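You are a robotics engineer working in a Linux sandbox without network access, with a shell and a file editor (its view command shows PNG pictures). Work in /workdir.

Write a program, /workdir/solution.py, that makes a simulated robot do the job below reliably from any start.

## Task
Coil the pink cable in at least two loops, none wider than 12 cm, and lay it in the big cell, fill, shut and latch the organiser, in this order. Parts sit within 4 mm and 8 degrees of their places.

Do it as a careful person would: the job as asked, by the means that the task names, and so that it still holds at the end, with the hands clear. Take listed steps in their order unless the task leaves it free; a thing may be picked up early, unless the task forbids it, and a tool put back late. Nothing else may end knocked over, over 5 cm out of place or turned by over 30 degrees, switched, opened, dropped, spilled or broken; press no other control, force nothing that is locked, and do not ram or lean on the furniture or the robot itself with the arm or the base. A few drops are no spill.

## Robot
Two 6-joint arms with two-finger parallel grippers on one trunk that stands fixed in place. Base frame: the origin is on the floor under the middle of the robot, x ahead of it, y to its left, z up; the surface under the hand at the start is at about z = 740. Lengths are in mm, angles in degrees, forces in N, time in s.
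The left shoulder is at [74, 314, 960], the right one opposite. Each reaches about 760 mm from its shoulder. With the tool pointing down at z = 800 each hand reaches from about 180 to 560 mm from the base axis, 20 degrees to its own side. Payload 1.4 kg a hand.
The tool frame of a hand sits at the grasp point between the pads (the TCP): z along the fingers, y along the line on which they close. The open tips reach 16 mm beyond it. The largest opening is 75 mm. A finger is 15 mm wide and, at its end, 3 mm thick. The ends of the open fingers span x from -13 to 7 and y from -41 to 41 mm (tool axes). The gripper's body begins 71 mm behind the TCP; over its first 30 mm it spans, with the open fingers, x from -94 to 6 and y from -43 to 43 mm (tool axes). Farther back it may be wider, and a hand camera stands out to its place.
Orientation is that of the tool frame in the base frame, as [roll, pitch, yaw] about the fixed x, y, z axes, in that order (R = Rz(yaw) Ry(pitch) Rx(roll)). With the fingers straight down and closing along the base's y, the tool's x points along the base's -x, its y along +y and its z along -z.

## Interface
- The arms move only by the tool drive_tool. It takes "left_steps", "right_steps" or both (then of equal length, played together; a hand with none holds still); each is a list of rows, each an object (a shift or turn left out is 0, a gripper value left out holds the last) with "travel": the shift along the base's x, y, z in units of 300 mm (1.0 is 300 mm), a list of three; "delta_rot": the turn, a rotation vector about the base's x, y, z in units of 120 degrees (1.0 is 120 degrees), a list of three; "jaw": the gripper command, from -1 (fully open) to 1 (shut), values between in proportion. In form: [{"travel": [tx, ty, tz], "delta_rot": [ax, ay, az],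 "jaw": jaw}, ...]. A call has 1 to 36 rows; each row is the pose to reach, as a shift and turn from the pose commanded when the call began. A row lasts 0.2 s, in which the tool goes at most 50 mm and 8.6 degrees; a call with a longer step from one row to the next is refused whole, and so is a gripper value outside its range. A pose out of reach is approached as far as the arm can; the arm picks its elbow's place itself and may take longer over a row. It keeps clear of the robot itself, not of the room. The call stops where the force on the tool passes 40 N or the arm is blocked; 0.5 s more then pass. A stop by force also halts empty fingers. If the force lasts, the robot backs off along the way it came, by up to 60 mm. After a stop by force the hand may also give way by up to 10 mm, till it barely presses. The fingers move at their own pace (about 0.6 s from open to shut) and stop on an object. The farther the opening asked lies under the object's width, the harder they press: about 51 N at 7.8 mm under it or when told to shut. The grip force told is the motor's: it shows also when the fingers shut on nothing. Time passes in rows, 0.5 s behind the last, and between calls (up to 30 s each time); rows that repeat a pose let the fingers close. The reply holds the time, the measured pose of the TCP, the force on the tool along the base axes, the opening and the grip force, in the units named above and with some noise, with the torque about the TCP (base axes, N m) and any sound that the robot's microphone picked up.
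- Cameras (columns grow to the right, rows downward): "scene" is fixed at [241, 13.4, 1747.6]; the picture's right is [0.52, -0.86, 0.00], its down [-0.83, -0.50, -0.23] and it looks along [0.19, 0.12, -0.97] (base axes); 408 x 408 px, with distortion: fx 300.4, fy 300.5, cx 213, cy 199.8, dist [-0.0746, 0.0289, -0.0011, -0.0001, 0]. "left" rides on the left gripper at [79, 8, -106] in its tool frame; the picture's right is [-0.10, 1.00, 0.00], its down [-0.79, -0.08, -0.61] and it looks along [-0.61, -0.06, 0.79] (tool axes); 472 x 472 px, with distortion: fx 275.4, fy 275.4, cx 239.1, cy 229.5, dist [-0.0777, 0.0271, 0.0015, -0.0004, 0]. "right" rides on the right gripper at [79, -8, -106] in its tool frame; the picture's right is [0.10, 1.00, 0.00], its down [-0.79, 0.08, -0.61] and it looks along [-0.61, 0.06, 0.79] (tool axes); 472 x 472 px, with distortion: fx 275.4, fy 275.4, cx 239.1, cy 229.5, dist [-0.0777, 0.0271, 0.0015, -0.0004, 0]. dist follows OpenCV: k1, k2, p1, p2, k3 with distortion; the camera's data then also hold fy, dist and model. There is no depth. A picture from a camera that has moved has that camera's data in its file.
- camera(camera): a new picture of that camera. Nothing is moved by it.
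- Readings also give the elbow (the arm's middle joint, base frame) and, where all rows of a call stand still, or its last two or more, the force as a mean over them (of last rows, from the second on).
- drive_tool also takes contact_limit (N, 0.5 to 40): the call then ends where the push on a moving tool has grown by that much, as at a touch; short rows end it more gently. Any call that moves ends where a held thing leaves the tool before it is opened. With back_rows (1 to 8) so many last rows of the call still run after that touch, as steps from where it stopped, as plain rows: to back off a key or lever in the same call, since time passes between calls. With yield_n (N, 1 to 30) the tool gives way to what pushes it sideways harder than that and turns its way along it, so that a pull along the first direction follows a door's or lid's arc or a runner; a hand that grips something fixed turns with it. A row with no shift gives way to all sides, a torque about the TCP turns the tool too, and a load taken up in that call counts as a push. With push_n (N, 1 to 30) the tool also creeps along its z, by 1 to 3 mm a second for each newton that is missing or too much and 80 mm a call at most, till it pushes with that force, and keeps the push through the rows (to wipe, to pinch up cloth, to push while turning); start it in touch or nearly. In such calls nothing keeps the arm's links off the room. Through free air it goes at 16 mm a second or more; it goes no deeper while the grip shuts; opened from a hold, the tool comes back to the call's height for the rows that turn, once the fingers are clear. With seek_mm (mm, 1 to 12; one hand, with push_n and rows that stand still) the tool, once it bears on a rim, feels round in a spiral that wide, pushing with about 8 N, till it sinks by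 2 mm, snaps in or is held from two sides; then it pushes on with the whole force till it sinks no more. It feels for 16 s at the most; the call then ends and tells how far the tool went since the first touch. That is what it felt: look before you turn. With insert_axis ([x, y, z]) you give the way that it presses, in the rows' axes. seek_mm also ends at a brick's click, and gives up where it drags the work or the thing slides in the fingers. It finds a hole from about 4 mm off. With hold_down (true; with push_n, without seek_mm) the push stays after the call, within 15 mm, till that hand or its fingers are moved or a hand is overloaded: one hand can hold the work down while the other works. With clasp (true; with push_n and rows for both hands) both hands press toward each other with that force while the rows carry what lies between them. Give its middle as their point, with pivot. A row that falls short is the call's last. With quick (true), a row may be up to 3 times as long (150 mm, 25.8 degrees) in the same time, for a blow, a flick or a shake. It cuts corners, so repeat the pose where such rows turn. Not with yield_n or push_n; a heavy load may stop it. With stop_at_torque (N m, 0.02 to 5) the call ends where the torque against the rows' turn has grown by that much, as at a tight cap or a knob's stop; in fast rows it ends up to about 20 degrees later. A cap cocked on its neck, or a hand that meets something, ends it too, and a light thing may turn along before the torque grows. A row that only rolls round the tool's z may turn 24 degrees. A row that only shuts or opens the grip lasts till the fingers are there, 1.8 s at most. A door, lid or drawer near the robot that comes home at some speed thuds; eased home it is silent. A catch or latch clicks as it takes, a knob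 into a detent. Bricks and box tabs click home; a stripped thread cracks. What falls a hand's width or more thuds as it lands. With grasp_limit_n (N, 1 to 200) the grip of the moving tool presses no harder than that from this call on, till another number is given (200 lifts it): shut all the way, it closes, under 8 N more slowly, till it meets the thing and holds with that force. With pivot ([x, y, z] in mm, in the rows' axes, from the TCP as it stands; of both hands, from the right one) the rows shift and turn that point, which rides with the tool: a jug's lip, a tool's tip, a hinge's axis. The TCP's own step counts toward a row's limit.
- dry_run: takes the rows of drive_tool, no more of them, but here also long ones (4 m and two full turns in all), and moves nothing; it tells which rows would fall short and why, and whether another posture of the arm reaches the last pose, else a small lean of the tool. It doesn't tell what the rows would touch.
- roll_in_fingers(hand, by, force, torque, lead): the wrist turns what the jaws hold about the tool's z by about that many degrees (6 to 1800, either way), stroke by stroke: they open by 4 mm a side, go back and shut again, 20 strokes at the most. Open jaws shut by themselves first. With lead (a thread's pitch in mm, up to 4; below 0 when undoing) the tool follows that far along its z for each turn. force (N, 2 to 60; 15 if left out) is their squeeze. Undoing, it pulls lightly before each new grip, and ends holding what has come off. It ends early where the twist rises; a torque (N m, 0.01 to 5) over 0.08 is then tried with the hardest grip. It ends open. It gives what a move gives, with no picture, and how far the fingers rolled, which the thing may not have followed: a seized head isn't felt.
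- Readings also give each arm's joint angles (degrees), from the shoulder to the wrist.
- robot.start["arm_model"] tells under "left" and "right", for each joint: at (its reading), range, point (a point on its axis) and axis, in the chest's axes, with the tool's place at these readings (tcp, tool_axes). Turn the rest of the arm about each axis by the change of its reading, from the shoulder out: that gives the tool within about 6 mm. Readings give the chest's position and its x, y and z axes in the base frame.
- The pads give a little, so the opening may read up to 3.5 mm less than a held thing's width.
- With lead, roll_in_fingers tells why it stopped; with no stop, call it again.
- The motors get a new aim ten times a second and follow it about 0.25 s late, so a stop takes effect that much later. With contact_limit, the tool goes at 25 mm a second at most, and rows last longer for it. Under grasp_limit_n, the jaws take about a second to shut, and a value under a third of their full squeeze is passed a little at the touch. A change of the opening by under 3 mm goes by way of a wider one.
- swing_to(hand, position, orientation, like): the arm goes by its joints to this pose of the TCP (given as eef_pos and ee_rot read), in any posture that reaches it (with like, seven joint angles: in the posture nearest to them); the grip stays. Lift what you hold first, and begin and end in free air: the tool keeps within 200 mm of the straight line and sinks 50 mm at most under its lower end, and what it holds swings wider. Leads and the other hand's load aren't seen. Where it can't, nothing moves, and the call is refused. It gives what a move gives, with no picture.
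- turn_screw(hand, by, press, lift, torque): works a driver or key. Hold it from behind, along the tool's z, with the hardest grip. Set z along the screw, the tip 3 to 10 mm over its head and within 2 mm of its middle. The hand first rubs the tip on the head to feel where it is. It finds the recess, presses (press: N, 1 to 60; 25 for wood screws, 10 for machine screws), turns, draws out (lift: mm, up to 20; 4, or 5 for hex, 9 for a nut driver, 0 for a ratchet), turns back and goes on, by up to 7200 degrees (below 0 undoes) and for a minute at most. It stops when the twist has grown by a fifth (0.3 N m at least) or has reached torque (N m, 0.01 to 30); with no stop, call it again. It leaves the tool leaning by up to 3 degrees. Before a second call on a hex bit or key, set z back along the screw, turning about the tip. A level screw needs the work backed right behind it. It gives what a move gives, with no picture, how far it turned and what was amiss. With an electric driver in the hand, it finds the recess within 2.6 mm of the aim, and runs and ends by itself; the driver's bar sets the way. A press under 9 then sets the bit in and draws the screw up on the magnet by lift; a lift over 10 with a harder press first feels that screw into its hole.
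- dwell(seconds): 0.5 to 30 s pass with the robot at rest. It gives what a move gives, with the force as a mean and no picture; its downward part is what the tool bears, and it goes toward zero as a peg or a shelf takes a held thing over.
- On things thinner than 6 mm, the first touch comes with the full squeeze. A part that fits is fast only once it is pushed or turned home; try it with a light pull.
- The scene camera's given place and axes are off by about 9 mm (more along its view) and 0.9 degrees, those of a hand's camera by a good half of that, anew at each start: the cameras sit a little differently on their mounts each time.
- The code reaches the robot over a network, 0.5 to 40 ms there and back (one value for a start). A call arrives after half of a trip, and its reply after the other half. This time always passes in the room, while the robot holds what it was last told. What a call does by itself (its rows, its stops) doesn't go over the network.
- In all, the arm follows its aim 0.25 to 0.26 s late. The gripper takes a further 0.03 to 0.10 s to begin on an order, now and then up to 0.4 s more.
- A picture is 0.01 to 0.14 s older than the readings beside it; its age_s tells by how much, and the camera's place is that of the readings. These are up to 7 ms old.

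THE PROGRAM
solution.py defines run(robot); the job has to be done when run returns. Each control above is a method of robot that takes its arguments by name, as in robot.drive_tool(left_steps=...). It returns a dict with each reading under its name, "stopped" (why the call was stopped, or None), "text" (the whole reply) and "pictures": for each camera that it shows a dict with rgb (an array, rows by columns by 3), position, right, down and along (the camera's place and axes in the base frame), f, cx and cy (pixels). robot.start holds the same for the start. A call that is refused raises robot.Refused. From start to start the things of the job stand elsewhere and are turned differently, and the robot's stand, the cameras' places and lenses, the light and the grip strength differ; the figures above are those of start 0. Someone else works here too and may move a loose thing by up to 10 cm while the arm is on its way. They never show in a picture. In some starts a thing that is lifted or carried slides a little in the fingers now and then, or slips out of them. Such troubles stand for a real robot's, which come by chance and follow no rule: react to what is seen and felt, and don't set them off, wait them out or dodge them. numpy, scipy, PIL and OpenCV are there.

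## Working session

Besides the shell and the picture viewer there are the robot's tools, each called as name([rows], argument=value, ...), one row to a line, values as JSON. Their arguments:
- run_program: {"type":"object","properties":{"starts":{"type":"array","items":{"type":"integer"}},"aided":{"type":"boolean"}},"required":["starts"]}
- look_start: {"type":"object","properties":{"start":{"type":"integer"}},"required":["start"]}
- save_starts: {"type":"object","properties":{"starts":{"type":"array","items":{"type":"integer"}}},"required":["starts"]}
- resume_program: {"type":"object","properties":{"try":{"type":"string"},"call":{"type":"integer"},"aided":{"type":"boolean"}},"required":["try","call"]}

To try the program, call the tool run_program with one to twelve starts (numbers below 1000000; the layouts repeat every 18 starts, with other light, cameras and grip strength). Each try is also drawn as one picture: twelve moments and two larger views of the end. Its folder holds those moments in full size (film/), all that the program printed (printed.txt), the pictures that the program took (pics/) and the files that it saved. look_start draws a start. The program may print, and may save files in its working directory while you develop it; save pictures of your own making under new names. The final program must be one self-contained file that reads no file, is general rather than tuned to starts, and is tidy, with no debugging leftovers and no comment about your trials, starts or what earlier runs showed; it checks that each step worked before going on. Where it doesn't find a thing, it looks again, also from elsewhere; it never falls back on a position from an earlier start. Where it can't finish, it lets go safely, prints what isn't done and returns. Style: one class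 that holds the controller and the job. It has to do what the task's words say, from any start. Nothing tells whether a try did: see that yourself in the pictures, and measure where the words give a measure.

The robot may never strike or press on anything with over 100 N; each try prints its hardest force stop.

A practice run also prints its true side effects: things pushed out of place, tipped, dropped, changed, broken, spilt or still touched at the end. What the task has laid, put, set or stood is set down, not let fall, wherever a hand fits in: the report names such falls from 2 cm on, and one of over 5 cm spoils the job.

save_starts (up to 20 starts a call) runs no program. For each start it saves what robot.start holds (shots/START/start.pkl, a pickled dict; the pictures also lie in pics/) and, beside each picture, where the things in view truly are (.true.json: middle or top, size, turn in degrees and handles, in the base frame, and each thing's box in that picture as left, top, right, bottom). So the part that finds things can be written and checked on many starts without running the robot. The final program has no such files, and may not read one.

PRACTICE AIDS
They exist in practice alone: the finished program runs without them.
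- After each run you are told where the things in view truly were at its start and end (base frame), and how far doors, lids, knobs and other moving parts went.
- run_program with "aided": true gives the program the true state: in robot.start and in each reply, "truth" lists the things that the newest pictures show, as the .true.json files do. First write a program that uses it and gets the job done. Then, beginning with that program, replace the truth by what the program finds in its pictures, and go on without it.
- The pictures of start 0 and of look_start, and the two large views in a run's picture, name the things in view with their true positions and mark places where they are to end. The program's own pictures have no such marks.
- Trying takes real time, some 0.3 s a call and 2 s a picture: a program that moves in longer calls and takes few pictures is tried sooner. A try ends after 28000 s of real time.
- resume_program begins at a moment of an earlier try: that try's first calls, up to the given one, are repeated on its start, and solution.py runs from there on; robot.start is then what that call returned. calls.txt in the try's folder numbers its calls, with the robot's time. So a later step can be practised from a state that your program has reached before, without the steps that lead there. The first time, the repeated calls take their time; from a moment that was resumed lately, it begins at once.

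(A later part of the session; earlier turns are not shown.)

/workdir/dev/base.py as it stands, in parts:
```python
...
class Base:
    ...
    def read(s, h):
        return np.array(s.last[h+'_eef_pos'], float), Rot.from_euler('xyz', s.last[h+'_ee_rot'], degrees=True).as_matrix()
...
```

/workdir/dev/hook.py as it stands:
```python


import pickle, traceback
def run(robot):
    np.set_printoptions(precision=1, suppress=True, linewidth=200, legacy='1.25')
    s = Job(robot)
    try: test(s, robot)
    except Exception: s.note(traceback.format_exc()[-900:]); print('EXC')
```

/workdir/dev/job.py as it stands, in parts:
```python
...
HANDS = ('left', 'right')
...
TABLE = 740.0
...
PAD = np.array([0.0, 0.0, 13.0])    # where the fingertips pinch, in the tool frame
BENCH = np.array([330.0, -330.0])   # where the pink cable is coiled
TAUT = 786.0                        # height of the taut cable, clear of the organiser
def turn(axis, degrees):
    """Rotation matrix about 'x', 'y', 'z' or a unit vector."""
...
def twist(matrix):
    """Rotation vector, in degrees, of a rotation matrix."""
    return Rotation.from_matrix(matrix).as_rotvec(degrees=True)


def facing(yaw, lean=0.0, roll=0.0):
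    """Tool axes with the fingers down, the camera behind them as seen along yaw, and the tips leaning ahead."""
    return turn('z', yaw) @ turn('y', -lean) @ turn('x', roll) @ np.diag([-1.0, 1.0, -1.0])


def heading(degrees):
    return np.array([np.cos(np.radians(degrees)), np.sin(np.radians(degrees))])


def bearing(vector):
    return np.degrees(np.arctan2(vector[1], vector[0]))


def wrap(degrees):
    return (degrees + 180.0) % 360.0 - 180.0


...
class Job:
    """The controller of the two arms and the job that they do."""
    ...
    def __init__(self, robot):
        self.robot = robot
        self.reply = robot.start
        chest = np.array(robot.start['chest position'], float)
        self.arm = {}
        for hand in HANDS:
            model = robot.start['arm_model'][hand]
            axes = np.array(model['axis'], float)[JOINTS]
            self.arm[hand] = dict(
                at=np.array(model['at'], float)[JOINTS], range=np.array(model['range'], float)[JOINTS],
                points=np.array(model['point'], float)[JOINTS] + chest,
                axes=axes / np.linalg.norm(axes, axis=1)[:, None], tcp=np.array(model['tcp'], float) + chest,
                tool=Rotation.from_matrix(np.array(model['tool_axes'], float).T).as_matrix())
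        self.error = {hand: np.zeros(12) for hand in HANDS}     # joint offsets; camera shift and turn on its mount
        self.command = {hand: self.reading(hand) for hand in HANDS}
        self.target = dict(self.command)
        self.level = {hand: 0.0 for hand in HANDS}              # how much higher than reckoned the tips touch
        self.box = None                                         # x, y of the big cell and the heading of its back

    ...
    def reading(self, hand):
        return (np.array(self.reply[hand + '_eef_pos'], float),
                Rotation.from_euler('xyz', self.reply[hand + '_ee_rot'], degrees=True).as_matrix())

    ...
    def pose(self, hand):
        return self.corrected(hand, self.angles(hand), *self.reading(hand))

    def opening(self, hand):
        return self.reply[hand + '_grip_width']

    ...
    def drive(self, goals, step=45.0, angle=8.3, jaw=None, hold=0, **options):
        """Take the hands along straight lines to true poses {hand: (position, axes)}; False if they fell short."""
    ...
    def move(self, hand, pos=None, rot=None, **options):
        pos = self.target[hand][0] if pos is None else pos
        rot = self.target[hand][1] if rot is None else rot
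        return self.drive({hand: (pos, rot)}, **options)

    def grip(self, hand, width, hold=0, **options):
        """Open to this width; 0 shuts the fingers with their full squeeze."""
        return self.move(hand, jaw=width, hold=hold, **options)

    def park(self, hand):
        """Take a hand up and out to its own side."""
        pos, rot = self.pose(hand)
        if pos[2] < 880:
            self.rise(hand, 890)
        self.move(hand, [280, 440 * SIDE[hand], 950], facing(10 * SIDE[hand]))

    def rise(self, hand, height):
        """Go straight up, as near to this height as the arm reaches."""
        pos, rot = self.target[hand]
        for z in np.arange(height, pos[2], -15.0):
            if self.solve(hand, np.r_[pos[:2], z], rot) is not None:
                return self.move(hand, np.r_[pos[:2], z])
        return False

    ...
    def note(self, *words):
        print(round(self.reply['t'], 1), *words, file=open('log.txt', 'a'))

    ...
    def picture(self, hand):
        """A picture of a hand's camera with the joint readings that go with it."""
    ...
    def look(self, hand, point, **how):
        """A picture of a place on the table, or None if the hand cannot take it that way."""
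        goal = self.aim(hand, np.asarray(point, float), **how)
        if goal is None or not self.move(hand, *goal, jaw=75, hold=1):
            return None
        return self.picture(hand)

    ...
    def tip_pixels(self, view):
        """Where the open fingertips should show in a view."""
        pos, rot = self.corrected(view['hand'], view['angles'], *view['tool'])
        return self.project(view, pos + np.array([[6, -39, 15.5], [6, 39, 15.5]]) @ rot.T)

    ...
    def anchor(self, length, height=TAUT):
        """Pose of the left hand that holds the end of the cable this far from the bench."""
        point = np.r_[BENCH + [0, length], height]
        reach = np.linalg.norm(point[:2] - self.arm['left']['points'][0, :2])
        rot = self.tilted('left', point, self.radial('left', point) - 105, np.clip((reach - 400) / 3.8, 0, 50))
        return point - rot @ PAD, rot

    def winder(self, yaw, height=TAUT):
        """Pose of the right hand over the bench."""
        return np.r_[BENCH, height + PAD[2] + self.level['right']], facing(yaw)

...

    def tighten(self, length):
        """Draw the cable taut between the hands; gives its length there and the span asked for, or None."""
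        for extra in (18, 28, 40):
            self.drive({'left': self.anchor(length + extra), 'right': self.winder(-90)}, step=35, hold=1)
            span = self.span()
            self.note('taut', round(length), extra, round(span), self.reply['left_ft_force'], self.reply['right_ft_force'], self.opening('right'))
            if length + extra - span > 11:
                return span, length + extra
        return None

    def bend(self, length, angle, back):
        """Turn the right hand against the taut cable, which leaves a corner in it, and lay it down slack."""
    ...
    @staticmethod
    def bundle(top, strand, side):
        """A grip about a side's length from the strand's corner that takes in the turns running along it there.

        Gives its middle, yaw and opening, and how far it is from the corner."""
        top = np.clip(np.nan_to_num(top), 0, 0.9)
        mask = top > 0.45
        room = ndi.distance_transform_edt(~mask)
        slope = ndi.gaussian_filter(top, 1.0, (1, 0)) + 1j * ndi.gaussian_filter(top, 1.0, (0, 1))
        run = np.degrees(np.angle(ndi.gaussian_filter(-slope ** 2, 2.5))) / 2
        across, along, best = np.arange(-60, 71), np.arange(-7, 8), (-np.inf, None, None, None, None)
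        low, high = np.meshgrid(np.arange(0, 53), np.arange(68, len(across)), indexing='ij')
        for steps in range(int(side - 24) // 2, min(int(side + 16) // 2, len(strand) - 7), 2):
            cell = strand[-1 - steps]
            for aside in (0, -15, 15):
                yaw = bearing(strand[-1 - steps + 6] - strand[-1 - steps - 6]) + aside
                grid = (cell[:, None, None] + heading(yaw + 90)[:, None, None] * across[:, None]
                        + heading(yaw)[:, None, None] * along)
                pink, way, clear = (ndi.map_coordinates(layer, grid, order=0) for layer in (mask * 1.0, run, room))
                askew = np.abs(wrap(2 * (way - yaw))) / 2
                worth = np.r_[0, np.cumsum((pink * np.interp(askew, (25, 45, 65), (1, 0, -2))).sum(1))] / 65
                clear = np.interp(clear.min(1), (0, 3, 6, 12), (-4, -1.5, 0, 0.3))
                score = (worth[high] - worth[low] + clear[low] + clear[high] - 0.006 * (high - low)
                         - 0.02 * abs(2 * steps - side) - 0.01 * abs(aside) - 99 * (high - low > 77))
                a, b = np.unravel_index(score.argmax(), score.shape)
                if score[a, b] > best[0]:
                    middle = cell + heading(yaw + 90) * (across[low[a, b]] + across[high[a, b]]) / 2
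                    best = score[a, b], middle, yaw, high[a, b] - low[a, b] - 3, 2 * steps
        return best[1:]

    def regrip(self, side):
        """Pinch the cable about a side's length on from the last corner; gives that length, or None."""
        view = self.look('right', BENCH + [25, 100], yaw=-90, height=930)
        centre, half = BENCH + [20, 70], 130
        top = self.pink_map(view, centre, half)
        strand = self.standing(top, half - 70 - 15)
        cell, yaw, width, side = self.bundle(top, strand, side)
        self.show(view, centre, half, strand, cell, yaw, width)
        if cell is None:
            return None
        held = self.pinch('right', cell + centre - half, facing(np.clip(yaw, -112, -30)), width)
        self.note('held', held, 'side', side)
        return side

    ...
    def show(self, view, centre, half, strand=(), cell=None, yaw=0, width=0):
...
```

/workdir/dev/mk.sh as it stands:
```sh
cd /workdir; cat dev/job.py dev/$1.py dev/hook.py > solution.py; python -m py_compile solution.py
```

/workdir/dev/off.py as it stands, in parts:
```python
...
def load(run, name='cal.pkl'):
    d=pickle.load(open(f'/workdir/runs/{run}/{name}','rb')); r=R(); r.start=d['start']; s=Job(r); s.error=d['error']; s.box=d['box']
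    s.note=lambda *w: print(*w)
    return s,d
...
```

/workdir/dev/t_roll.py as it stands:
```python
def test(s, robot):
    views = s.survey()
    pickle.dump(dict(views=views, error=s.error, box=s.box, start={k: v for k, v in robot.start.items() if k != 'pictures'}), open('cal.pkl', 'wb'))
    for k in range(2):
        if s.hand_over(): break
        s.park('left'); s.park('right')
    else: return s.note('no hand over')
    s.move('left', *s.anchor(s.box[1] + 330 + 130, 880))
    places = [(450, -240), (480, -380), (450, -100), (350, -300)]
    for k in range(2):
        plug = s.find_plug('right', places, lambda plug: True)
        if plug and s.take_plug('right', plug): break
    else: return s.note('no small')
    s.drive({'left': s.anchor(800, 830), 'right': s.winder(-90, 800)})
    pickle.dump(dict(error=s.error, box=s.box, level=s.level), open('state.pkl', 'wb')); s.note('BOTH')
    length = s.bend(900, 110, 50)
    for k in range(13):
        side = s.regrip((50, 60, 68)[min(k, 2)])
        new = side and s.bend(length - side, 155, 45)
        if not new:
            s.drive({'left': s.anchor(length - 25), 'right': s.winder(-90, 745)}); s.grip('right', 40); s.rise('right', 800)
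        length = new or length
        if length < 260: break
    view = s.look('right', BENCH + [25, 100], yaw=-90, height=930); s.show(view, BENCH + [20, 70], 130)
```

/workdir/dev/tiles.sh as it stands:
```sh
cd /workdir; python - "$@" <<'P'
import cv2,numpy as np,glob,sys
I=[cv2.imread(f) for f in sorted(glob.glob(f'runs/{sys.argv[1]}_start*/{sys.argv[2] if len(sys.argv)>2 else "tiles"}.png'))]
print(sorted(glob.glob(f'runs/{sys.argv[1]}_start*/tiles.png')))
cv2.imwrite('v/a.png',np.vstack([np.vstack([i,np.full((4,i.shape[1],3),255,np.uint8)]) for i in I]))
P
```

```bash
cd /workdir; cat > dev/t_dry.py <<'E'

def test(s, robot):
    import re
    for h in HANDS: s.park(h)
    s.move('right', [330, -520, 860], facing(0)); s.move('left', [330, 50, 860], facing(-120))
    def rows(h, poses):
        p0, r0 = s.command[h]
        return [dict(travel=list((p - r @ PAD - p0) / 300), delta_rot=list(twist(r @ r0.T) / 120)) for p, r in poses]
    X = 340
    for ldir, lt, ly in ((-62, 40, -167), (-62, 50, -167), (-62, 60, -167), (-80, 60, -167), (-80, 70, -167), (-62, 60, -140), (-62, 60, -90)):
        out = []
        RL = turn(np.r_[heading(ldir - 90), 0], lt) @ facing(ly)
        try: s.move('left', np.array([X, -200, 826.]) - RL @ PAD, RL, hold=1, jaw=14)
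        except s.Failed: s.note('unreach', ldir, lt, ly); continue
        tip = s.tip('left')
        for ry, rt, rz in ((-90, 0, -43), (-90, 15, -43), (-50, 0, 0), (0, 0, 0), (45, 0, 0), (45, 20, 0)):
            RR = turn('x', rt) @ facing(ry)
            D = np.arange(260, 49, -10)
            t = robot.dry_run(right_steps=rows('right', [(tip + [0, -d, rz], RR) for d in D]))['text']
            m = re.search(r'row (\d+): ([^;]*)', t)
            out.append((int(D[int(m[1]) - 1]), m[2][-9:]) if m else t[:20])
        s.note(ldir, lt, ly, out)
    s.note(t)
E
sh dev/mk.sh t_dry
```

```text
(no output)
```

run_program(starts=[4], aided=true)

```text
start 4: the program ran to its end; ended at 20 s after 53 calls; force stops 0; side effects: none; picture: runs/019_start4/film.png
truly, at the start (base frame, mm): pink cable middle [302.0, -409.0, 742.0]; big cell top [332.0, -38.0, 742.0], turned -90.0 degrees; guest cable organiser middle [330.0, -5.0, 753.0], turned -90.0 degrees; strapped white cable middle [363.0, 62.0, 752.0], turned -90.0 degrees; strapped white cable middle [431.0, 209.0, 750.0], turned 94.0 degrees; wide pink plug middle [448.0, -336.0, 744.0], turned -74.0 degrees; organiser lid middle [462.0, -4.0, 751.0], turned to 188.4 degrees (shut 0.0, open 200.0); small pink plug middle [464.0, -394.0, 743.0], turned -74.0 degrees; leaflet middle [710.0, -20.0, 873.0], turned -85.0 degrees
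truly, at the end (base frame, mm): pink cable middle [302.0, -409.0, 742.0]; big cell top [332.0, -38.0, 742.0], turned -90.0 degrees; guest cable organiser middle [330.0, -5.0, 753.0], turned -90.0 degrees; strapped white cable middle [363.0, 62.0, 752.0], turned -90.0 degrees; strapped white cable middle [431.0, 209.0, 750.0], turned 94.0 degrees; wide pink plug middle [448.0, -336.0, 744.0], turned -74.0 degrees; small pink plug middle [464.0, -394.0, 743.0], turned -74.0 degrees; organiser lid middle [462.0, -4.0, 751.0], turned to 188.4 degrees (shut 0.0, open 200.0); leaflet middle [710.0, -20.0, 873.0], turned -85.0 degrees
truly, parts that move: organiser lid turns from 0 (shut) to 200 (open) degrees: 188.4 at the start, 188.4 to 188.4 on the way, 188.4 at the end
```

```bash
cd /workdir; cut -c1-400 runs/019_start4/log.txt | head -12
```

```text
11.2 -62 40 -167 ['every row is in reac', 'every row is in reac', 'every row is in reac', 'every row is in reac', 'every row is in reac', 'every row is in reac']
12.3 -62 50 -167 ['every row is in reac', 'every row is in reac', 'every row is in reac', 'every row is in reac', 'every row is in reac', 'every row is in reac']
13.4 -62 60 -167 ['every row is in reac', 'every row is in reac', 'every row is in reac', 'every row is in reac', 'every row is in reac', 'every row is in reac']
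14.7 -80 60 -167 ['every row is in reac', 'every row is in reac', 'every row is in reac', 'every row is in reac', 'every row is in reac', 'every row is in reac']
15.9 -80 70 -167 ['every row is in reac', 'every row is in reac', 'every row is in reac', 'every row is in reac', 'every row is in reac', 'every row is in reac']
17.4 -62 60 -140 ['every row is in reac', 'every row is in reac', 'every row is in reac', 'every row is in reac', 'every row is in reac', 'every row is in reac']
19.5 -62 60 -90 ['every row is in reac', 'every row is in reac', 'every row is in reac', 'every row is in reac', 'every row is in reac', 'every row is in reac']
19.5 every row is in reach
```

```bash
cd /workdir; cat > dev/t_dry.py <<'E'

def test(s, robot):
    for h in HANDS: s.park(h)
    s.move('right', [330, -480, 860], facing(0)); s.move('left', [330, 50, 860], facing(-120))
    X = 340
    for ldir, lt, ly in ((-62, 50, -167), (-80, 65, -167)):
        RL = turn(np.r_[heading(ldir - 90), 0], lt) @ facing(ly)
        s.move('left', np.array([X, -200, 826.]) - RL @ PAD, RL, hold=1, jaw=14)
        tip = s.tip('left')
        for ry, rt, rz in ((-90, 0, -43), (-90, 15, -43), (0, 0, 0), (45, 0, 0)):
            RR = turn('x', rt) @ facing(ry)
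            s.move('right', tip + [0, -200, rz] - RR @ PAD, RR, jaw=30)
            s.move('right', tip + [0, -80, rz] - RR @ PAD, RR, step=5, contact_limit=8)
            s.note(ldir, lt, ly, ry, rt, tip - s.tip('right'), s.reply['stopped'])
            s.move('right', tip + [0, -200, rz] - RR @ PAD, RR)
E
sh dev/mk.sh t_dry
```

```text
(no output)
```

run_program(starts=[4], aided=true)

```text
start 4: the program ran to its end; ended at 85 s after 38 calls; force stops 0; side effects: none; picture: runs/020_start4/film.png
truly, at the start (base frame, mm): pink cable middle [302.0, -409.0, 742.0]; big cell top [332.0, -38.0, 742.0], turned -90.0 degrees; guest cable organiser middle [330.0, -5.0, 753.0], turned -90.0 degrees; strapped white cable middle [363.0, 62.0, 752.0], turned -90.0 degrees; strapped white cable middle [431.0, 209.0, 750.0], turned 94.0 degrees; wide pink plug middle [448.0, -336.0, 744.0], turned -74.0 degrees; organiser lid middle [462.0, -4.0, 751.0], turned to 188.4 degrees (shut 0.0, open 200.0); small pink plug middle [464.0, -394.0, 743.0], turned -74.0 degrees; leaflet middle [710.0, -20.0, 873.0], turned -85.0 degrees
truly, at the end (base frame, mm): pink cable middle [302.0, -409.0, 742.0]; big cell top [332.0, -38.0, 742.0], turned -90.0 degrees; guest cable organiser middle [330.0, -5.0, 753.0], turned -90.0 degrees; strapped white cable middle [363.0, 62.0, 752.0], turned -90.0 degrees; strapped white cable middle [431.0, 209.0, 750.0], turned 94.0 degrees; small pink plug middle [464.0, -394.0, 743.0], turned -74.0 degrees; wide pink plug middle [448.0, -336.0, 744.0], turned -74.0 degrees; organiser lid middle [462.0, -4.0, 751.0], turned to 188.4 degrees (shut 0.0, open 200.0); leaflet middle [710.0, -20.0, 873.0], turned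 -85.0 degrees
truly, parts that move: organiser lid turns from 0 (shut) to 200 (open) degrees: 188.4 at the start, 188.4 to 188.4 on the way, 188.4 at the end
```

```bash
cd /workdir; cut -c1-200 runs/020_start4/log.txt | head -20
```

```text
20.1 -62 50 -167 -90 0 [ 0.4 79.9 44.3] None
27.9 -62 50 -167 -90 15 [ 1.3 82.4 45. ] None
37.5 -62 50 -167 0 0 [ 1.4 80.6  2.1] None
46.1 -62 50 -167 45 0 [ 1.9 80.3  0.3] None
58.2 -80 65 -167 -90 0 [ 0.2 79.3 44.8] None
66.0 -80 65 -167 -90 15 [ 1.1 81.6 45.1] None
75.7 -80 65 -167 0 0 [ 0.4 80.4  1.2] None
84.3 -80 65 -167 45 0 [ 2.6 80.   1.1] None
```

```bash
cd /workdir
python - <<'E'
s=open('dev/job.py').read()
s=s.replace("def bundle(top, strand, side):","def bundle(top, strand, side, gather):")
a=s.index("        for steps in range(int(side - 24)"); b=s.index("                a, b = np.unravel_index(score.argmax()")
s=s[:a]+'''        for steps in range(int(side - 24) // 2, min(int(side + 10) // 2, len(strand) - 7), 2):
            cell = strand[-1 - steps]
            for aside in (0, -12, 12):
                yaw = bearing(strand[-1 - steps + 6] - strand[-1 - steps - 6]) + aside
                grid = (cell[:, None, None] + heading(yaw + 90)[:, None, None] * across[:, None]
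                        + heading(yaw)[:, None, None] * along)
                pink, way, clear = (ndi.map_coordinates(layer, grid, order=0) for layer in (mask * 1.0, run, room))
                fits = np.interp(np.abs(wrap(2 * (way - yaw))) / 2, (22, 42), (1, 0)) * (np.abs(across) < gather)[:, None]
                good, bad = (np.r_[0, np.cumsum((pink * share).sum(1))] / 85 for share in (fits, 1 - fits))
                clear = np.interp(clear[:, 3:-3].min(1), (0, 3, 6, 12), (-4, -1.5, 0, 0.3))
                score = (np.interp(good[high] - good[low], (0, 1, 2, 4), (0, 1, 2.2, 3.2)) - 3 * (bad[high] - bad[low])
                         + clear[low] + clear[high] - 0.006 * (high - low)
                         - 0.04 * abs(2 * steps - side) - 0.01 * abs(aside) - 99 * (high - low > 77))
'''+s[b:]
s=s.replace("np.arange(-60, 71), np.arange(-7, 8),","np.arange(-60, 71), np.arange(-9, 10),")
s=s.replace("def regrip(self, side):","def regrip(self, length, side, gather):")
s=s.replace("""        view = self.look('right', BENCH + [25, 100], yaw=-90, height=930)
        centre, half = BENCH + [20, 70], 130
""","""        view = self.look_at_coil(length)
        centre, half = BENCH + [20, 70], 130
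""").replace("self.bundle(top, strand, side)","self.bundle(top, strand, side, gather)")
s=s.replace("    def regrip(self","""    def look_at_coil(self, length):
        if length > 340:
            return self.look('right', BENCH + [25, 100], yaw=-90, height=930)
        return self.look('right', BENCH + [25, 35], yaw=-10, height=920)

    def regrip(self""")
s=s.replace("BENCH","self.bench").replace("self.bench = np.array([330.0, -330.0])   # where the pink cable is coiled\n","")
s=s.replace("        self.box = None  ","        self.bench = None                                       # where the pink cable is coiled\n        self.box = None  ")
s=s.replace("""    def tighten(self, length):""","""    def tighten(self, length, height=TAUT):""").replace("self.anchor(length + extra), 'right': self.winder(-90)}","self.anchor(length + extra, height), 'right': self.winder(-90, height)}")
s=s.replace("np.clip((reach - 400) / 3.8, 0, 50)","np.clip((reach - 390) / 3.5, 0, 52)")
open('dev/job.py','w').write(s)
s=open('dev/t_roll.py').read()
s=s.replace("    s.move('left', *s.anchor(s.box","    s.bench = np.array([np.clip(s.box[0] + 10, 320, 370), -330])\n    s.move('left', *s.anchor(s.box")
a=s.index("    s.drive({'left': s.anchor(800")
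s=s[:a]+'''    s.drive({'left': s.anchor(700, 900), 'right': s.winder(-90, 900)})
    s.drive({'left': s.anchor(895, 900), 'right': s.winder(-90, 900)})
    pickle.dump(dict(error=s.error, box=s.box, level=s.level, bench=s.bench), open('state.pkl', 'wb')); s.note('BOTH')
    X = [t for t in robot.start['truth'] if t['name'] == 'big cell'][0]['top'][0]
    want, a0, a1, gather = {363: (74, 130, 140, 36), 382: (74, 130, 145, 8), 332: (60, 112, 122, 36), 289: (60, 112, 130, 8), 299: (74, 130, 140, 36)}.get(X, (66, 120, 130, 36))
    s.note('variant', want, a0, a1, gather)
    length = s.bend(900, 130, 45)
    for k in range(18):
        left = length - 100
        side = 52 if k == 0 else left / max(round(left / want), 1) if left < 300 else want
        side = s.regrip(length, side, gather)
        new = side and s.bend(length - side, a0 if k < 4 else a1, 45 if k < 4 else 35)
        if not new:
            s.drive({'left': s.anchor(length - 25), 'right': s.winder(-90, 745)}); s.grip('right', 40); s.rise('right', 800)
        length = new or length
        if length < 130: break
    s.show(s.look_at_coil(length), s.bench + [20, 70], 130)
'''
open('dev/t_roll.py','w').write(s)
E
cat > dev/sum.sh <<'E'
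cd /workdir; for d in runs/$1_start*; do echo "== $d"; grep -v "pinch\|plug\|turned\|box" $d/log.txt | cut -c1-160 | awk '/taut/{printf "T%s=%s ",$3+$4,$5; next} /held/{printf "|h%s s%s ",$3,$5; next} {print}'; echo; done
E
sh dev/mk.sh t_roll
```

```text
(no output)
```

run_program(starts=[13,2,4,7,1], aided=true)

```text
start 13: the program ran to its end; ended at 338 s after 242 calls; force stops 0; side effects: guest lead a is still touched; picture: runs/021_start13/film.png
truly, at the start (base frame, mm): pink cable middle [277.0, -136.0, 742.0]; big cell top [363.0, 90.0, 742.0], turned -100.0 degrees; guest cable organiser middle [366.0, 123.0, 753.0], turned -100.0 degrees; strapped white cable middle [410.0, 183.0, 752.0], turned -100.0 degrees; strapped white cable middle [439.0, 411.0, 750.0], turned 117.0 degrees; small pink plug middle [364.0, -117.0, 743.0], turned -127.0 degrees; wide pink plug middle [401.0, -70.0, 744.0], turned -127.0 degrees; organiser lid middle [497.0, 101.0, 751.0], turned to 188.4 degrees (shut 0.0, open 200.0)
truly, at the end (base frame, mm): pink cable middle [381.0, -288.0, 753.0]; big cell top [384.0, 117.0, 742.0], turned -103.0 degrees; guest cable organiser middle [390.0, 150.0, 753.0], turned -103.0 degrees; strapped white cable middle [440.0, 211.0, 752.0], turned -105.0 degrees; strapped white cable middle [439.0, 411.0, 750.0], turned 117.0 degrees; wide pink plug middle [378.0, -163.0, 784.0], turned -75.0 degrees; small pink plug middle [394.0, -330.0, 747.0], turned -44.0 degrees; organiser lid middle [519.0, 121.0, 751.0], turned to 188.4 degrees (shut 0.0, open 200.0)
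truly, parts that move: organiser lid turns from 0 (shut) to 200 (open) degrees: 188.4 at the start, 188.4 to 188.4 on the way, 188.4 at the end; right organiser latch turns from 0 (shut) to 110 (open) degrees: 88 at the start, 88 to 88 on the way, 88 at the end; left organiser latch turns from 0 (shut) to 110 (open) degrees: 88 at the start, 88 to 88 on the way, 88 at the end

start 2: the program ran to its end; ended at 314 s after 229 calls; force stops 0; side effects: guest lead a is still touched; picture: runs/021_start2/film.png
truly, at the start (base frame, mm): pink cable middle [352.0, -336.0, 742.0]; big cell top [382.0, 11.0, 742.0], turned -81.0 degrees; guest cable organiser middle [375.0, 43.0, 753.0], turned -81.0 degrees; strapped white cable middle [397.0, 115.0, 752.0], turned -81.0 degrees; strapped white cable middle [335.0, 274.0, 750.0], turned -89.0 degrees; organiser lid middle [505.0, 65.0, 751.0], turned to 188.4 degrees (shut 0.0, open 200.0); wide pink plug middle [490.0, -249.0, 744.0], turned -68.0 degrees; small pink plug middle [512.0, -305.0, 743.0], turned -68.0 degrees; leaflet middle [709.0, -5.0, 873.0], turned -105.0 degrees
truly, at the end (base frame, mm): pink cable middle [355.0, -280.0, 759.0]; big cell top [402.0, 8.0, 742.0], turned -78.0 degrees; guest cable organiser middle [393.0, 40.0, 753.0], turned -78.0 degrees; strapped white cable middle [411.0, 112.0, 752.0], turned -77.0 degrees; strapped white cable middle [335.0, 274.0, 750.0], turned -89.0 degrees; wide pink plug middle [385.0, -190.0, 788.0], turned -82.0 degrees; small pink plug middle [374.0, -296.0, 790.0], turned 163.0 degrees; organiser lid middle [522.0, 68.0, 751.0], turned to 188.4 degrees (shut 0.0, open 200.0); right organiser latch middle [606.0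, 29.0, 743.0], turned to 88.0 degrees (shut 0.0, open 110.0); leaflet middle [709.0, -5.0, 873.0], turned -105.0 degrees
truly, parts that move: organiser lid turns from 0 (shut) to 200 (open) degrees: 188.4 at the start, 188.4 to 188.4 on the way, 188.4 at the end; left organiser latch turns from 0 (shut) to 110 (open) degrees: 88 at the start, 88 to 88 on the way, 88 at the end; right organiser latch turns from 0 (shut) to 110 (open) degrees: 88 at the start, 88 to 88 on the way, 88 at the end

start 4: the program ran to its end; ended at 329 s after 294 calls; force stops 0; side effects: guest lead a is still touched; picture: runs/021_start4/film.png
truly, at the start (base frame, mm): pink cable middle [302.0, -409.0, 742.0]; big cell top [332.0, -38.0, 742.0], turned -90.0 degrees; guest cable organiser middle [330.0, -5.0, 753.0], turned -90.0 degrees; strapped white cable middle [363.0, 62.0, 752.0], turned -90.0 degrees; strapped white cable middle [431.0, 209.0, 750.0], turned 94.0 degrees; wide pink plug middle [448.0, -336.0, 744.0], turned -74.0 degrees; organiser lid middle [462.0, -4.0, 751.0], turned to 188.4 degrees (shut 0.0, open 200.0); small pink plug middle [464.0, -394.0, 743.0], turned -74.0 degrees; leaflet middle [710.0, -20.0, 873.0], turned -85.0 degrees
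truly, at the end (base frame, mm): pink cable middle [338.0, -74.0, 760.0]; big cell top [370.0, -5.0, 742.0], turned -103.0 degrees; guest cable organiser middle [376.0, 28.0, 753.0], turned -103.0 degrees; strapped white cable middle [426.0, 84.0, 752.0], turned -104.0 degrees; strapped white cable middle [431.0, 209.0, 750.0], turned 94.0 degrees; wide pink plug middle [355.0, 335.0, 790.0], turned -9.0 degrees; small pink plug middle [367.0, -249.0, 746.0], turned 75.0 degrees; right organiser latch middle [563.0, -74.0, 743.0], turned to 88.1 degrees (shut 0.0, open 110.0); organiser lid middle [505.0, -3.0, 751.0], turned to 188.4 degrees (shut 0.0, open 200.0); leaflet middle [710.0, -20.0, 873.0], turned -85.0 degrees
truly, parts that move: organiser lid turns from 0 (shut) to 200 (open) degrees: 188.4 at the start, 186.5 to 188.4 on the way, 188.4 at the end; left organiser latch turns from 0 (shut) to 110 (open) degrees: 88 at the start, 88 to 88 on the way, 88 at the end; right organiser latch turns from 0 (shut) to 110 (open) degrees: 88 at the start, 88 to 88.1 on the way, 88.1 at the end

start 7: the program ran to its end; ended at 358 s after 295 calls; force stops 0; side effects: guest lead a is still touched; picture: runs/021_start7/film.png
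truly, at the start (base frame, mm): pink cable middle [304.0, -326.0, 742.0]; big cell top [289.0, 10.0, 742.0], turned -118.0 degrees; guest cable organiser middle [303.0, 40.0, 753.0], turned -118.0 degrees; strapped white cable middle [364.0, 83.0, 752.0], turned -118.0 degrees; strapped white cable middle [271.0, 245.0, 750.0], turned -178.0 degrees; organiser lid middle [420.0, -22.0, 751.0], turned to 188.4 degrees (shut 0.0, open 200.0); right organiser latch middle [458.0, -106.0, 743.0], turned to 88.0 degrees (shut 0.0, open 110.0); wide pink plug middle [431.0, -223.0, 744.0], turned -62.0 degrees; small pink plug middle [459.0, -276.0, 743.0], turned -62.0 degrees; left organiser latch middle [511.0, -7.0, 743.0], turned to 88.0 degrees (shut 0.0, open 110.0); leaflet middle [670.0, 129.0, 873.0], turned -79.0 degrees
truly, at the end (base frame, mm): pink cable middle [329.0, -130.0, 760.0]; big cell top [299.0, 12.0, 742.0], turned -118.0 degrees; guest cable organiser middle [313.0, 42.0, 753.0], turned -118.0 degrees; strapped white cable middle [374.0, 85.0, 752.0], turned -118.0 degrees; strapped white cable middle [271.0, 245.0, 750.0], turned -178.0 degrees; wide pink plug middle [301.0, 210.0, 795.0], turned -35.0 degrees; small pink plug middle [453.0, -142.0, 744.0], turned 28.0 degrees; right organiser latch middle [468.0, -105.0, 743.0], turned to 88.1 degrees (shut 0.0, open 110.0); organiser lid middle [430.0, -20.0, 751.0], turned to 188.4 degrees (shut 0.0, open 200.0); left organiser latch middle [521.0, -6.0, 743.0], turned to 88.1 degrees (shut 0.0, open 110.0); leaflet middle [670.0, 129.0, 873.0], turned -79.0 degrees
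truly, parts that move: organiser lid turns from 0 (shut) to 200 (open) degrees: 188.4 at the start, 188.4 to 188.4 on the way, 188.4 at the end; right organiser latch turns from 0 (shut) to 110 (open) degrees: 88 at the start, 88 to 88.1 on the way, 88.1 at the end; left organiser latch turns from 0 (shut) to 110 (open) degrees: 88 at the start, 88 to 88.1 on the way, 88.1 at the end

start 1: the program ran to its end; ended at 330 s after 245 calls; force stops 0; side effects: guest lead a is still touched; picture: runs/021_start1/film.png
truly, at the start (base frame, mm): pink cable middle [320.0, -256.0, 742.0]; big cell top [299.0, 6.0, 742.0], turned -104.0 degrees; guest cable organiser middle [305.0, 39.0, 753.0], turned -104.0 degrees; strapped white cable middle [353.0, 96.0, 752.0], turned -104.0 degrees; strapped white cable middle [335.0, 234.0, 750.0], turned -178.0 degrees; organiser lid middle [433.0, 7.0, 751.0], turned to 188.4 degrees (shut 0.0, open 200.0); wide pink plug middle [483.0, -261.0, 744.0], turned -102.0 degrees; small pink plug middle [470.0, -319.0, 743.0], turned -102.0 degrees; leaflet middle [631.0, -44.0, 873.0], turned -94.0 degrees
truly, at the end (base frame, mm): pink cable middle [383.0, -281.0, 749.0]; big cell top [309.0, 5.0, 742.0], turned -104.0 degrees; guest cable organiser middle [315.0, 38.0, 753.0], turned -104.0 degrees; strapped white cable middle [365.0, 95.0, 752.0], turned -104.0 degrees; strapped white cable middle [335.0, 234.0, 750.0], turned -178.0 degrees; wide pink plug middle [328.0, -193.0, 786.0], turned -80.0 degrees; small pink plug middle [347.0, -235.0, 745.0], turned 166.0 degrees; right organiser latch middle [501.0, -66.0, 743.0], turned to 88.0 degrees (shut 0.0, open 110.0); organiser lid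 middle [444.0, 6.0, 751.0], turned to 188.4 degrees (shut 0.0, open 200.0); leaflet middle [631.0, -44.0, 873.0], turned -94.0 degrees
truly, parts that move: organiser lid turns from 0 (shut) to 200 (open) degrees: 188.4 at the start, 188.4 to 188.4 on the way, 188.4 at the end; right organiser latch turns from 0 (shut) to 110 (open) degrees: 88 at the start, 88 to 88 on the way, 88 at the end; left organiser latch turns from 0 (shut) to 110 (open) degrees: 88 at the start, 88 to 88 on the way, 88 at the end
```

```bash
cd /workdir; sh dev/tiles.sh 021; sh dev/sum.sh 021; python -c "
import cv2; i=cv2.imread('v/a.png'); cv2.imwrite('v/a.png',cv2.resize(i,None,fx=.7,fy=.7,interpolation=cv2.INTER_AREA))"
```

```text
['runs/021_start1/tiles.png', 'runs/021_start13/tiles.png', 'runs/021_start2/tiles.png', 'runs/021_start4/tiles.png', 'runs/021_start7/tiles.png']
== runs/021_start1
|h14.2 s |h15.7 s |h9.8 s 91.2 BOTH
91.2 variant 74 130 140 36
T918=903 |h1.4 s52 T869=837 |h1.3 s74 T781=756 |h1.4 s74 T700=674 |h9.9 s62 T630=629 T640=636 T652=643 |h2.4 s58 T634=607 |h3.2 s74 T551=549 T561=555 T573=568 |h2.7 s66 T559=550 T569=552 |h1.4 s74 T496=468 |h1.8 s74 T412=385 |h1.4 s70 T333=306 |h1.3 s68 T256=232 |h1.3 s66 T184=162 
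== runs/021_start13
|h14.4 s |h15.6 s |h9.9 s 88.1 BOTH
88.1 variant 74 130 140 36
T918=903 |h1.5 s52 T869=839 |h1.5 s74 T783=757 |h1.1 s74 T701=677 |h1.5 s74 T621=622 T631=629 T643=641 |h1.1 s74 T621=618 T631=622 T643=623 |h1.5 s74 T567=544 |h1.5 s82 T480=453 |h2.3 s58 T413=388 |h2.3 s70 T336=312 |h2.7 s70 T260=244 |h21.3 s70 T192=192 T202=199 T214=209 |h1.1 s74 T188=183 T198=185 
== runs/021_start2
|h14.1 s |h14.2 s |h9.8 s 89.8 BOTH
89.8 variant 74 130 145 8
T918=903 |h1.1 s52 T869=840 |h1.0 s74 T784=770 |h1.0 s74 T714=695 |h1.3 s74 T639=622 |h2.2 s66 T574=544 |h2.2 s78 T484=451 |h1.0 s74 T395=371 |h1.4 s66 T323=293 |h1.4 s64 T247=221 |h0.5 s60 T179=157 
== runs/021_start4
|h14.3 s |h14.3 s |h9.7 s 88.5 BOTH
88.5 variant 60 112 122 36
T918=903 |h0.9 s52 T869=839 |h1.6 s60 T797=786 |h1.6 s60 T744=744 T754=752 T766=765 |h1.8 s60 T744=743 T754=751 T766=763 |h1.6 s60 T744=742 T754=750 T766=762 |h1.6 s60 T744=742 T754=750 T766=763 |h0.9 s60 T744=742 T754=750 T766=755 |h0.9 s60 T713=691 |h0.7 s60 T649=648 T659=657 T671=669 |h1.2 s60 T649=648 T659=655 T671=668 |h0.5 s60 T649=646 T659=655 T671=664 |h0.9 s60 T649=647 T659=655 T671=663 |h1.2 s60 T649=647 T659=655 T671=663 |h1.4 s60 T649=646 T659=654 T671=662 |h0.9 s60 T649=646 T659=656 T671=663 |h0.7 s60 T649=646 T659=654 T671=661 |h1.2 s60 T649=647 T659=655 T671=661 |h1.2 s60 T649=646 T659=654 T671=661 
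== runs/021_start7
|h14.2 s |h14.5 s |h9.8 s 88.9 BOTH
88.9 variant 60 112 130 8
T918=904 |h1.2 s52 T870=846 |h1.2 s52 T812=810 T822=819 T834=831 |h1.5 s60 T804=803 T814=810 T826=815 |h0.8 s60 T804=801 T814=805 T826=812 |h1.5 s60 T770=772 T780=778 T792=791 |h1.0 s60 T770=770 T780=776 T792=789 |h1.5 s60 T770=770 T780=778 T792=790 |h1.5 s60 T770=772 T780=778 T792=785 |h1.0 s60 T770=766 T780=773 T792=775 |h1.2 s60 T733=715 |h0.0 s60 T673=673 T683=682 T695=693 |h1.0 s60 T673=675 T683=683 T695=694 |h1.5 s60 T673=672 T683=682 T695=694 |h1.0 s60 T673=674 T683=680 T695=684 |h1.0 s60 T673=669 T683=674 T695=676 |h0.0 s60 T634=635 T644=643 T656=655 |h1.5 s60 T634=615 |h1.0 s60 T573=546 
```

View /workdir/v/a.png

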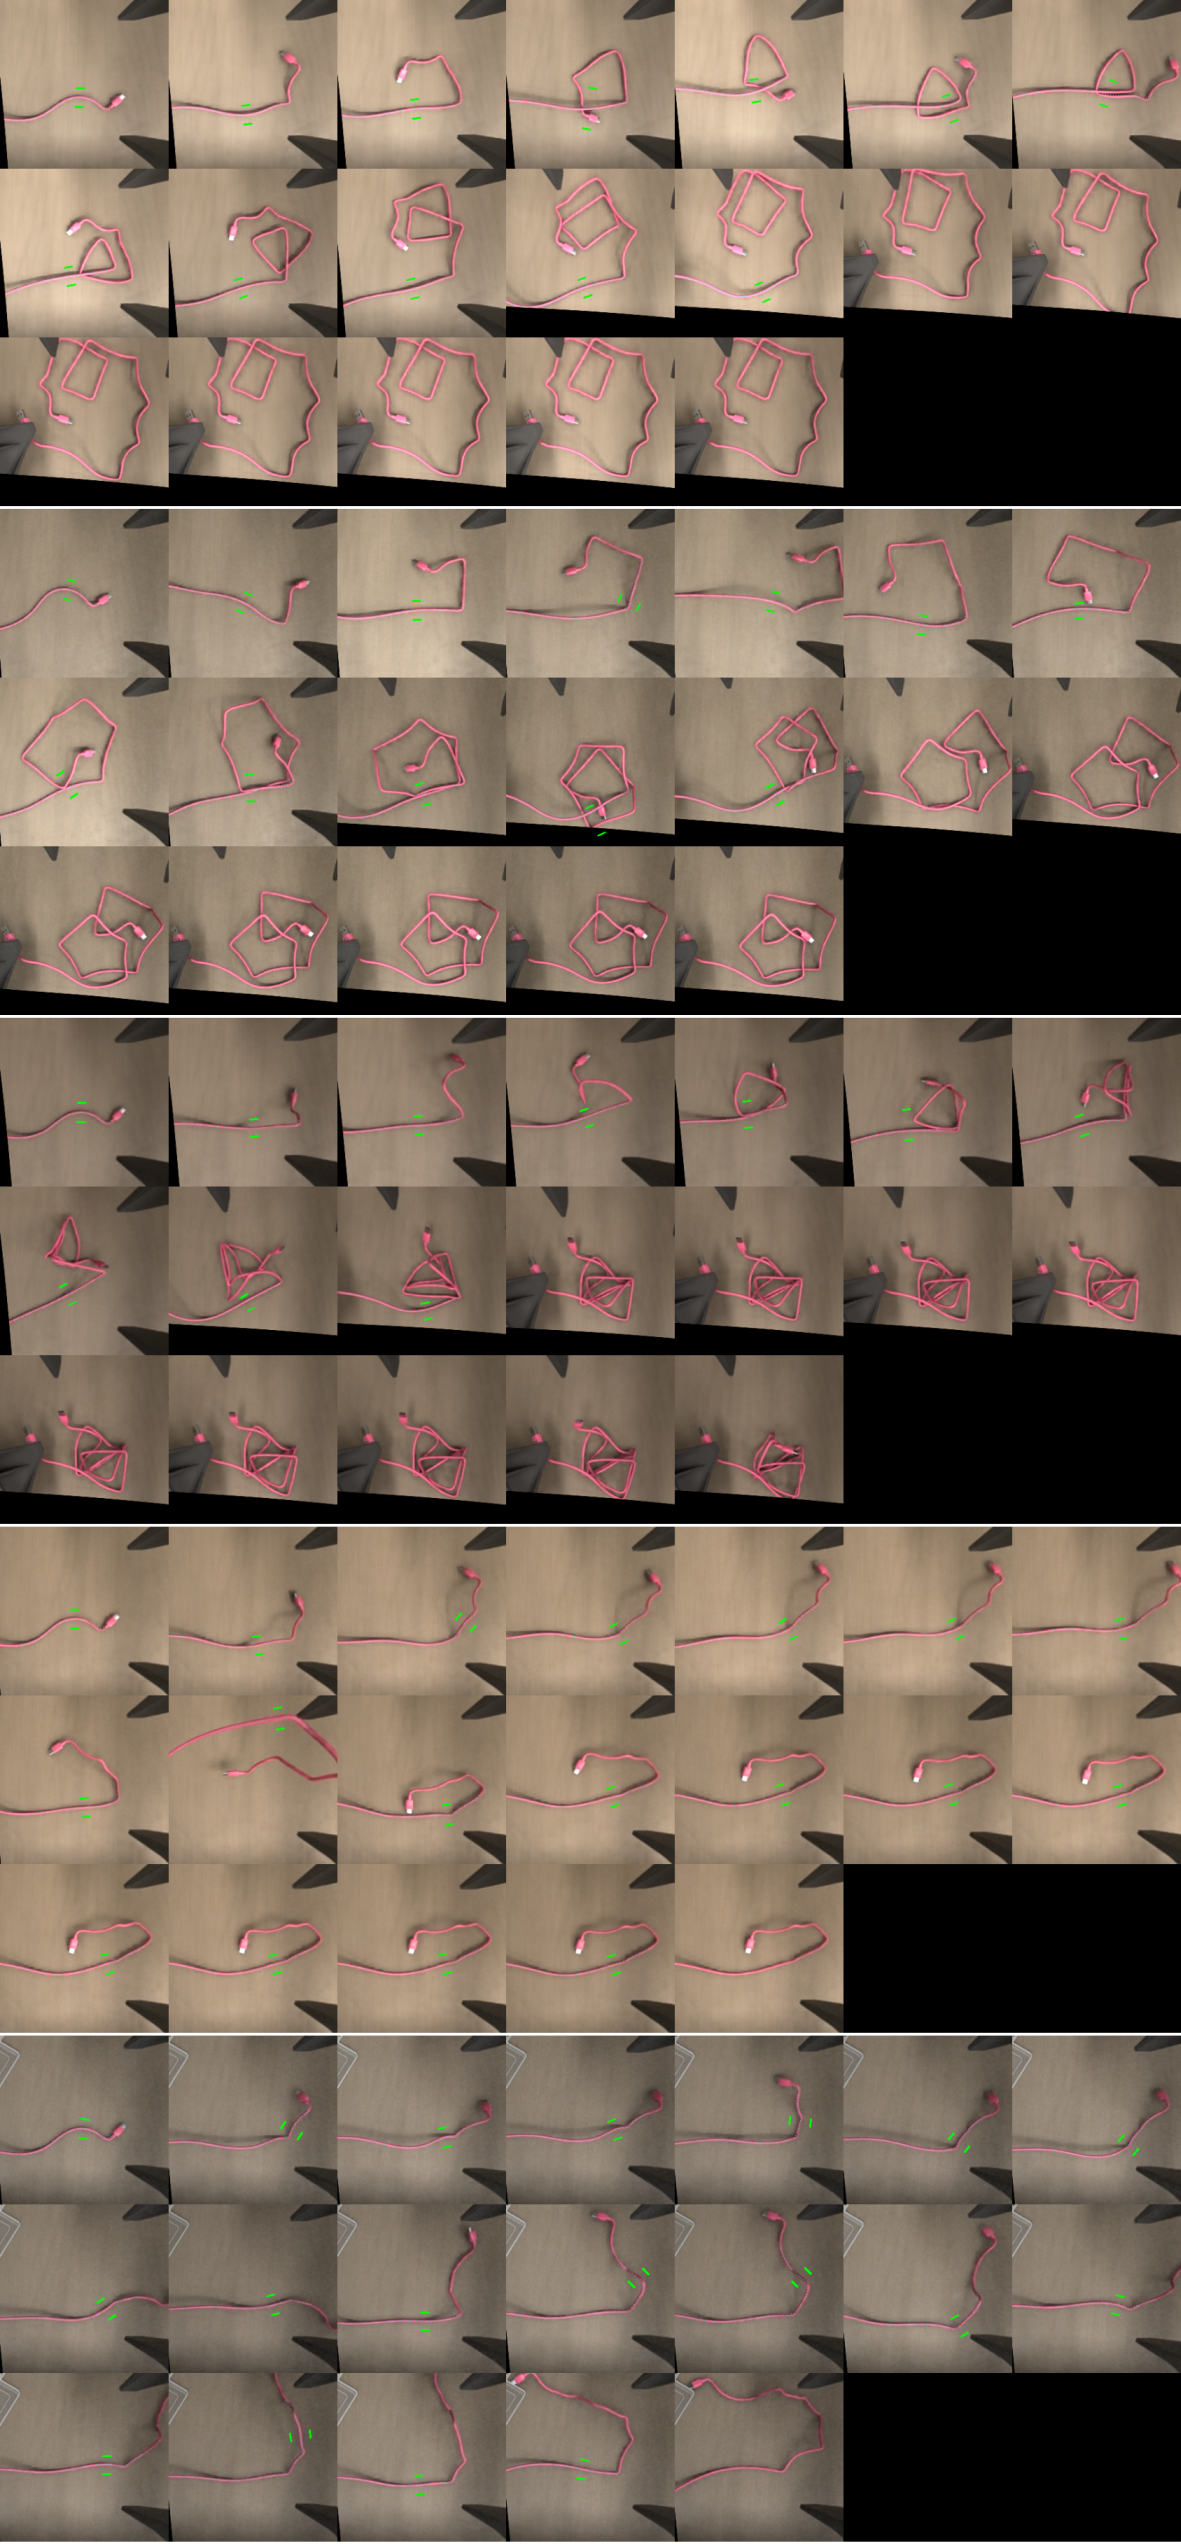

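```bash
cd /workdir
python - <<'E'
s=open('dev/hook.py').read()
s=s.replace("    s = Job(robot)\n","""    if 'RESUME' in globals():
        now = robot.start; robot.start = pickle.load(open(f'/workdir/runs/{RESUME}/cal.pkl', 'rb'))['start']; s = Job(robot)
        s.__dict__.update(pickle.load(open(f'/workdir/runs/{RESUME}/{globals().get("STATE", "state")}.pkl', 'rb'))); s.reply = {**s.reply, **now}
        s.command = {h: s.reading(h) for h in HANDS}; s.target = {h: s.pose(h) for h in HANDS}
    else: s = Job(robot)
""")
open('dev/hook.py','w').write(s)
E
cat > dev/t_see.py <<'E'

RESUME = '021_start4'
def test(s, robot):
    ims = []
    def snap():
        v = s.picture('right'); x, y = np.int32(s.tip_pixels(v).mean(0))
        ims.append(cv2.resize(np.uint8(np.clip(v['rgb'][y-70:y+50, x-60:x+60, ::-1] * 1.5, 0, 255)), None, fx=2.3, fy=2.3, interpolation=cv2.INTER_CUBIC))
        t = ims + [ims[0] * 0] * (-len(ims) % 5); cv2.imwrite('see.png', np.vstack([np.hstack(t[k:k+5]) for k in range(0, len(t), 5)]))
    length = 900
    for k, angle in enumerate((130, 130, 150, 150)):
        if k: length -= s.regrip(length, (0, 52, 70, 70)[k], 8) + 8
        length, asked = s.tighten(length); snap()
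        s.drive({'left': s.anchor(asked - 4), 'right': s.winder(angle / 2 - 90)}); snap()
        s.drive({'left': s.anchor(asked - 8), 'right': s.winder(angle - 90)}); snap()
        s.drive({'left': s.anchor(length - 25), 'right': s.winder(angle - 135, TABLE + 5)}); snap()
        s.grip('right', s.opening('right') + 16); snap()
        s.move('right', s.target['right'][0] + [0, 0, 45])
    s.show(s.look_at_coil(length), s.bench + [20, 70], 130)
E
sh dev/mk.sh t_see; grep " 88.5 s" runs/021_start4/calls.txt
```

```text
73 88.5 s drive_tool
```

resume_program(try="021_start4", call=73, aided=true)

```text
start 4: the program ran to its end; ended at 155 s after 65 calls; force stops 0; side effects: guest lead a is still touched; picture: runs/022_start4/film.png
truly, at the start (base frame, mm): pink cable middle [302.0, -409.0, 742.0]; big cell top [332.0, -38.0, 742.0], turned -90.0 degrees; guest cable organiser middle [330.0, -5.0, 753.0], turned -90.0 degrees; strapped white cable middle [363.0, 62.0, 752.0], turned -90.0 degrees; strapped white cable middle [431.0, 209.0, 750.0], turned 94.0 degrees; wide pink plug middle [448.0, -336.0, 744.0], turned -74.0 degrees; organiser lid middle [462.0, -4.0, 751.0], turned to 188.4 degrees (shut 0.0, open 200.0); small pink plug middle [464.0, -394.0, 743.0], turned -74.0 degrees; leaflet middle [710.0, -20.0, 873.0], turned -85.0 degrees
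truly, at the end (base frame, mm): pink cable middle [314.0, -38.0, 760.0]; big cell top [370.0, -5.0, 742.0], turned -103.0 degrees; guest cable organiser middle [376.0, 28.0, 753.0], turned -103.0 degrees; strapped white cable middle [426.0, 84.0, 752.0], turned -104.0 degrees; strapped white cable middle [431.0, 209.0, 750.0], turned 94.0 degrees; wide pink plug middle [357.0, 352.0, 788.0], turned -6.0 degrees; small pink plug middle [358.0, -220.0, 747.0], turned 56.0 degrees; organiser lid middle [505.0, -3.0, 751.0], turned to 188.4 degrees (shut 0.0, open 200.0); leaflet middle [710.0, -20.0, 873.0], turned -85.0 degrees
truly, parts that move: organiser lid turns from 0 (shut) to 200 (open) degrees: 188.4 at the start, 186.5 to 188.4 on the way, 188.4 at the end; right organiser latch turns from 0 (shut) to 110 (open) degrees: 88 at the start, 88 to 88 on the way, 88 at the end; left organiser latch turns from 0 (shut) to 110 (open) degrees: 89.2 at the start, 89.2 to 89.2 on the way, 89.2 at the end
```

```bash
cd /workdir; d=$(ls -d runs/022*); echo $d; cut -c1-150 $d/log.txt | head -30; python -c "
import cv2,numpy as np; a=cv2.imread('$d/see.png'); b=cv2.imread('$d/tiles.png')[:,:a.shape[1]]; cv2.imwrite('v/a.png',np.vstack([a,b]))"
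```

```text
runs/022_start4
90.0 taut 900 18 904 [0.2, -2.9, 1.3] [0.0, 2.4, 0.1] 9.7
104.2 pinch right [ 359. -243.] 27 lag [0.8 0.5 5. ] err [ 0.3  0.2 -0.1] 4 [0.1, -0.4, 5.5]
105.5 held 1.2 side 52
106.9 taut 844 18 839 [0.8, -1.3, -0.6] [0.9, 2.7, -0.9] 0.9
121.5 pinch right [ 326. -261.] 25 lag [ 1.1 -0.5  4.3] err [-0.3 -0.4  0.1] 4 [-1.4, -1.0, 7.0]
122.9 held 1.2 side 70
124.2 taut 761 18 774 [1.1, 0.3, 0.0] [0.0, 1.4, -0.6] 1.2
125.1 taut 761 28 777 [-2.0, -2.5, 1.4] [-0.2, 1.9, 0.2] 1.2
140.8 pinch right [ 329. -241.] 25 lag [1.4 0.1 4.5] err [ 0.6 -0.4 -0.1] 4 [-0.3, -0.8, 7.2]
142.2 held 0.7 side 70
143.5 taut 699 18 704 [1.0, -1.5, -1.5] [1.4, 1.4, -1.2] 0.7
```

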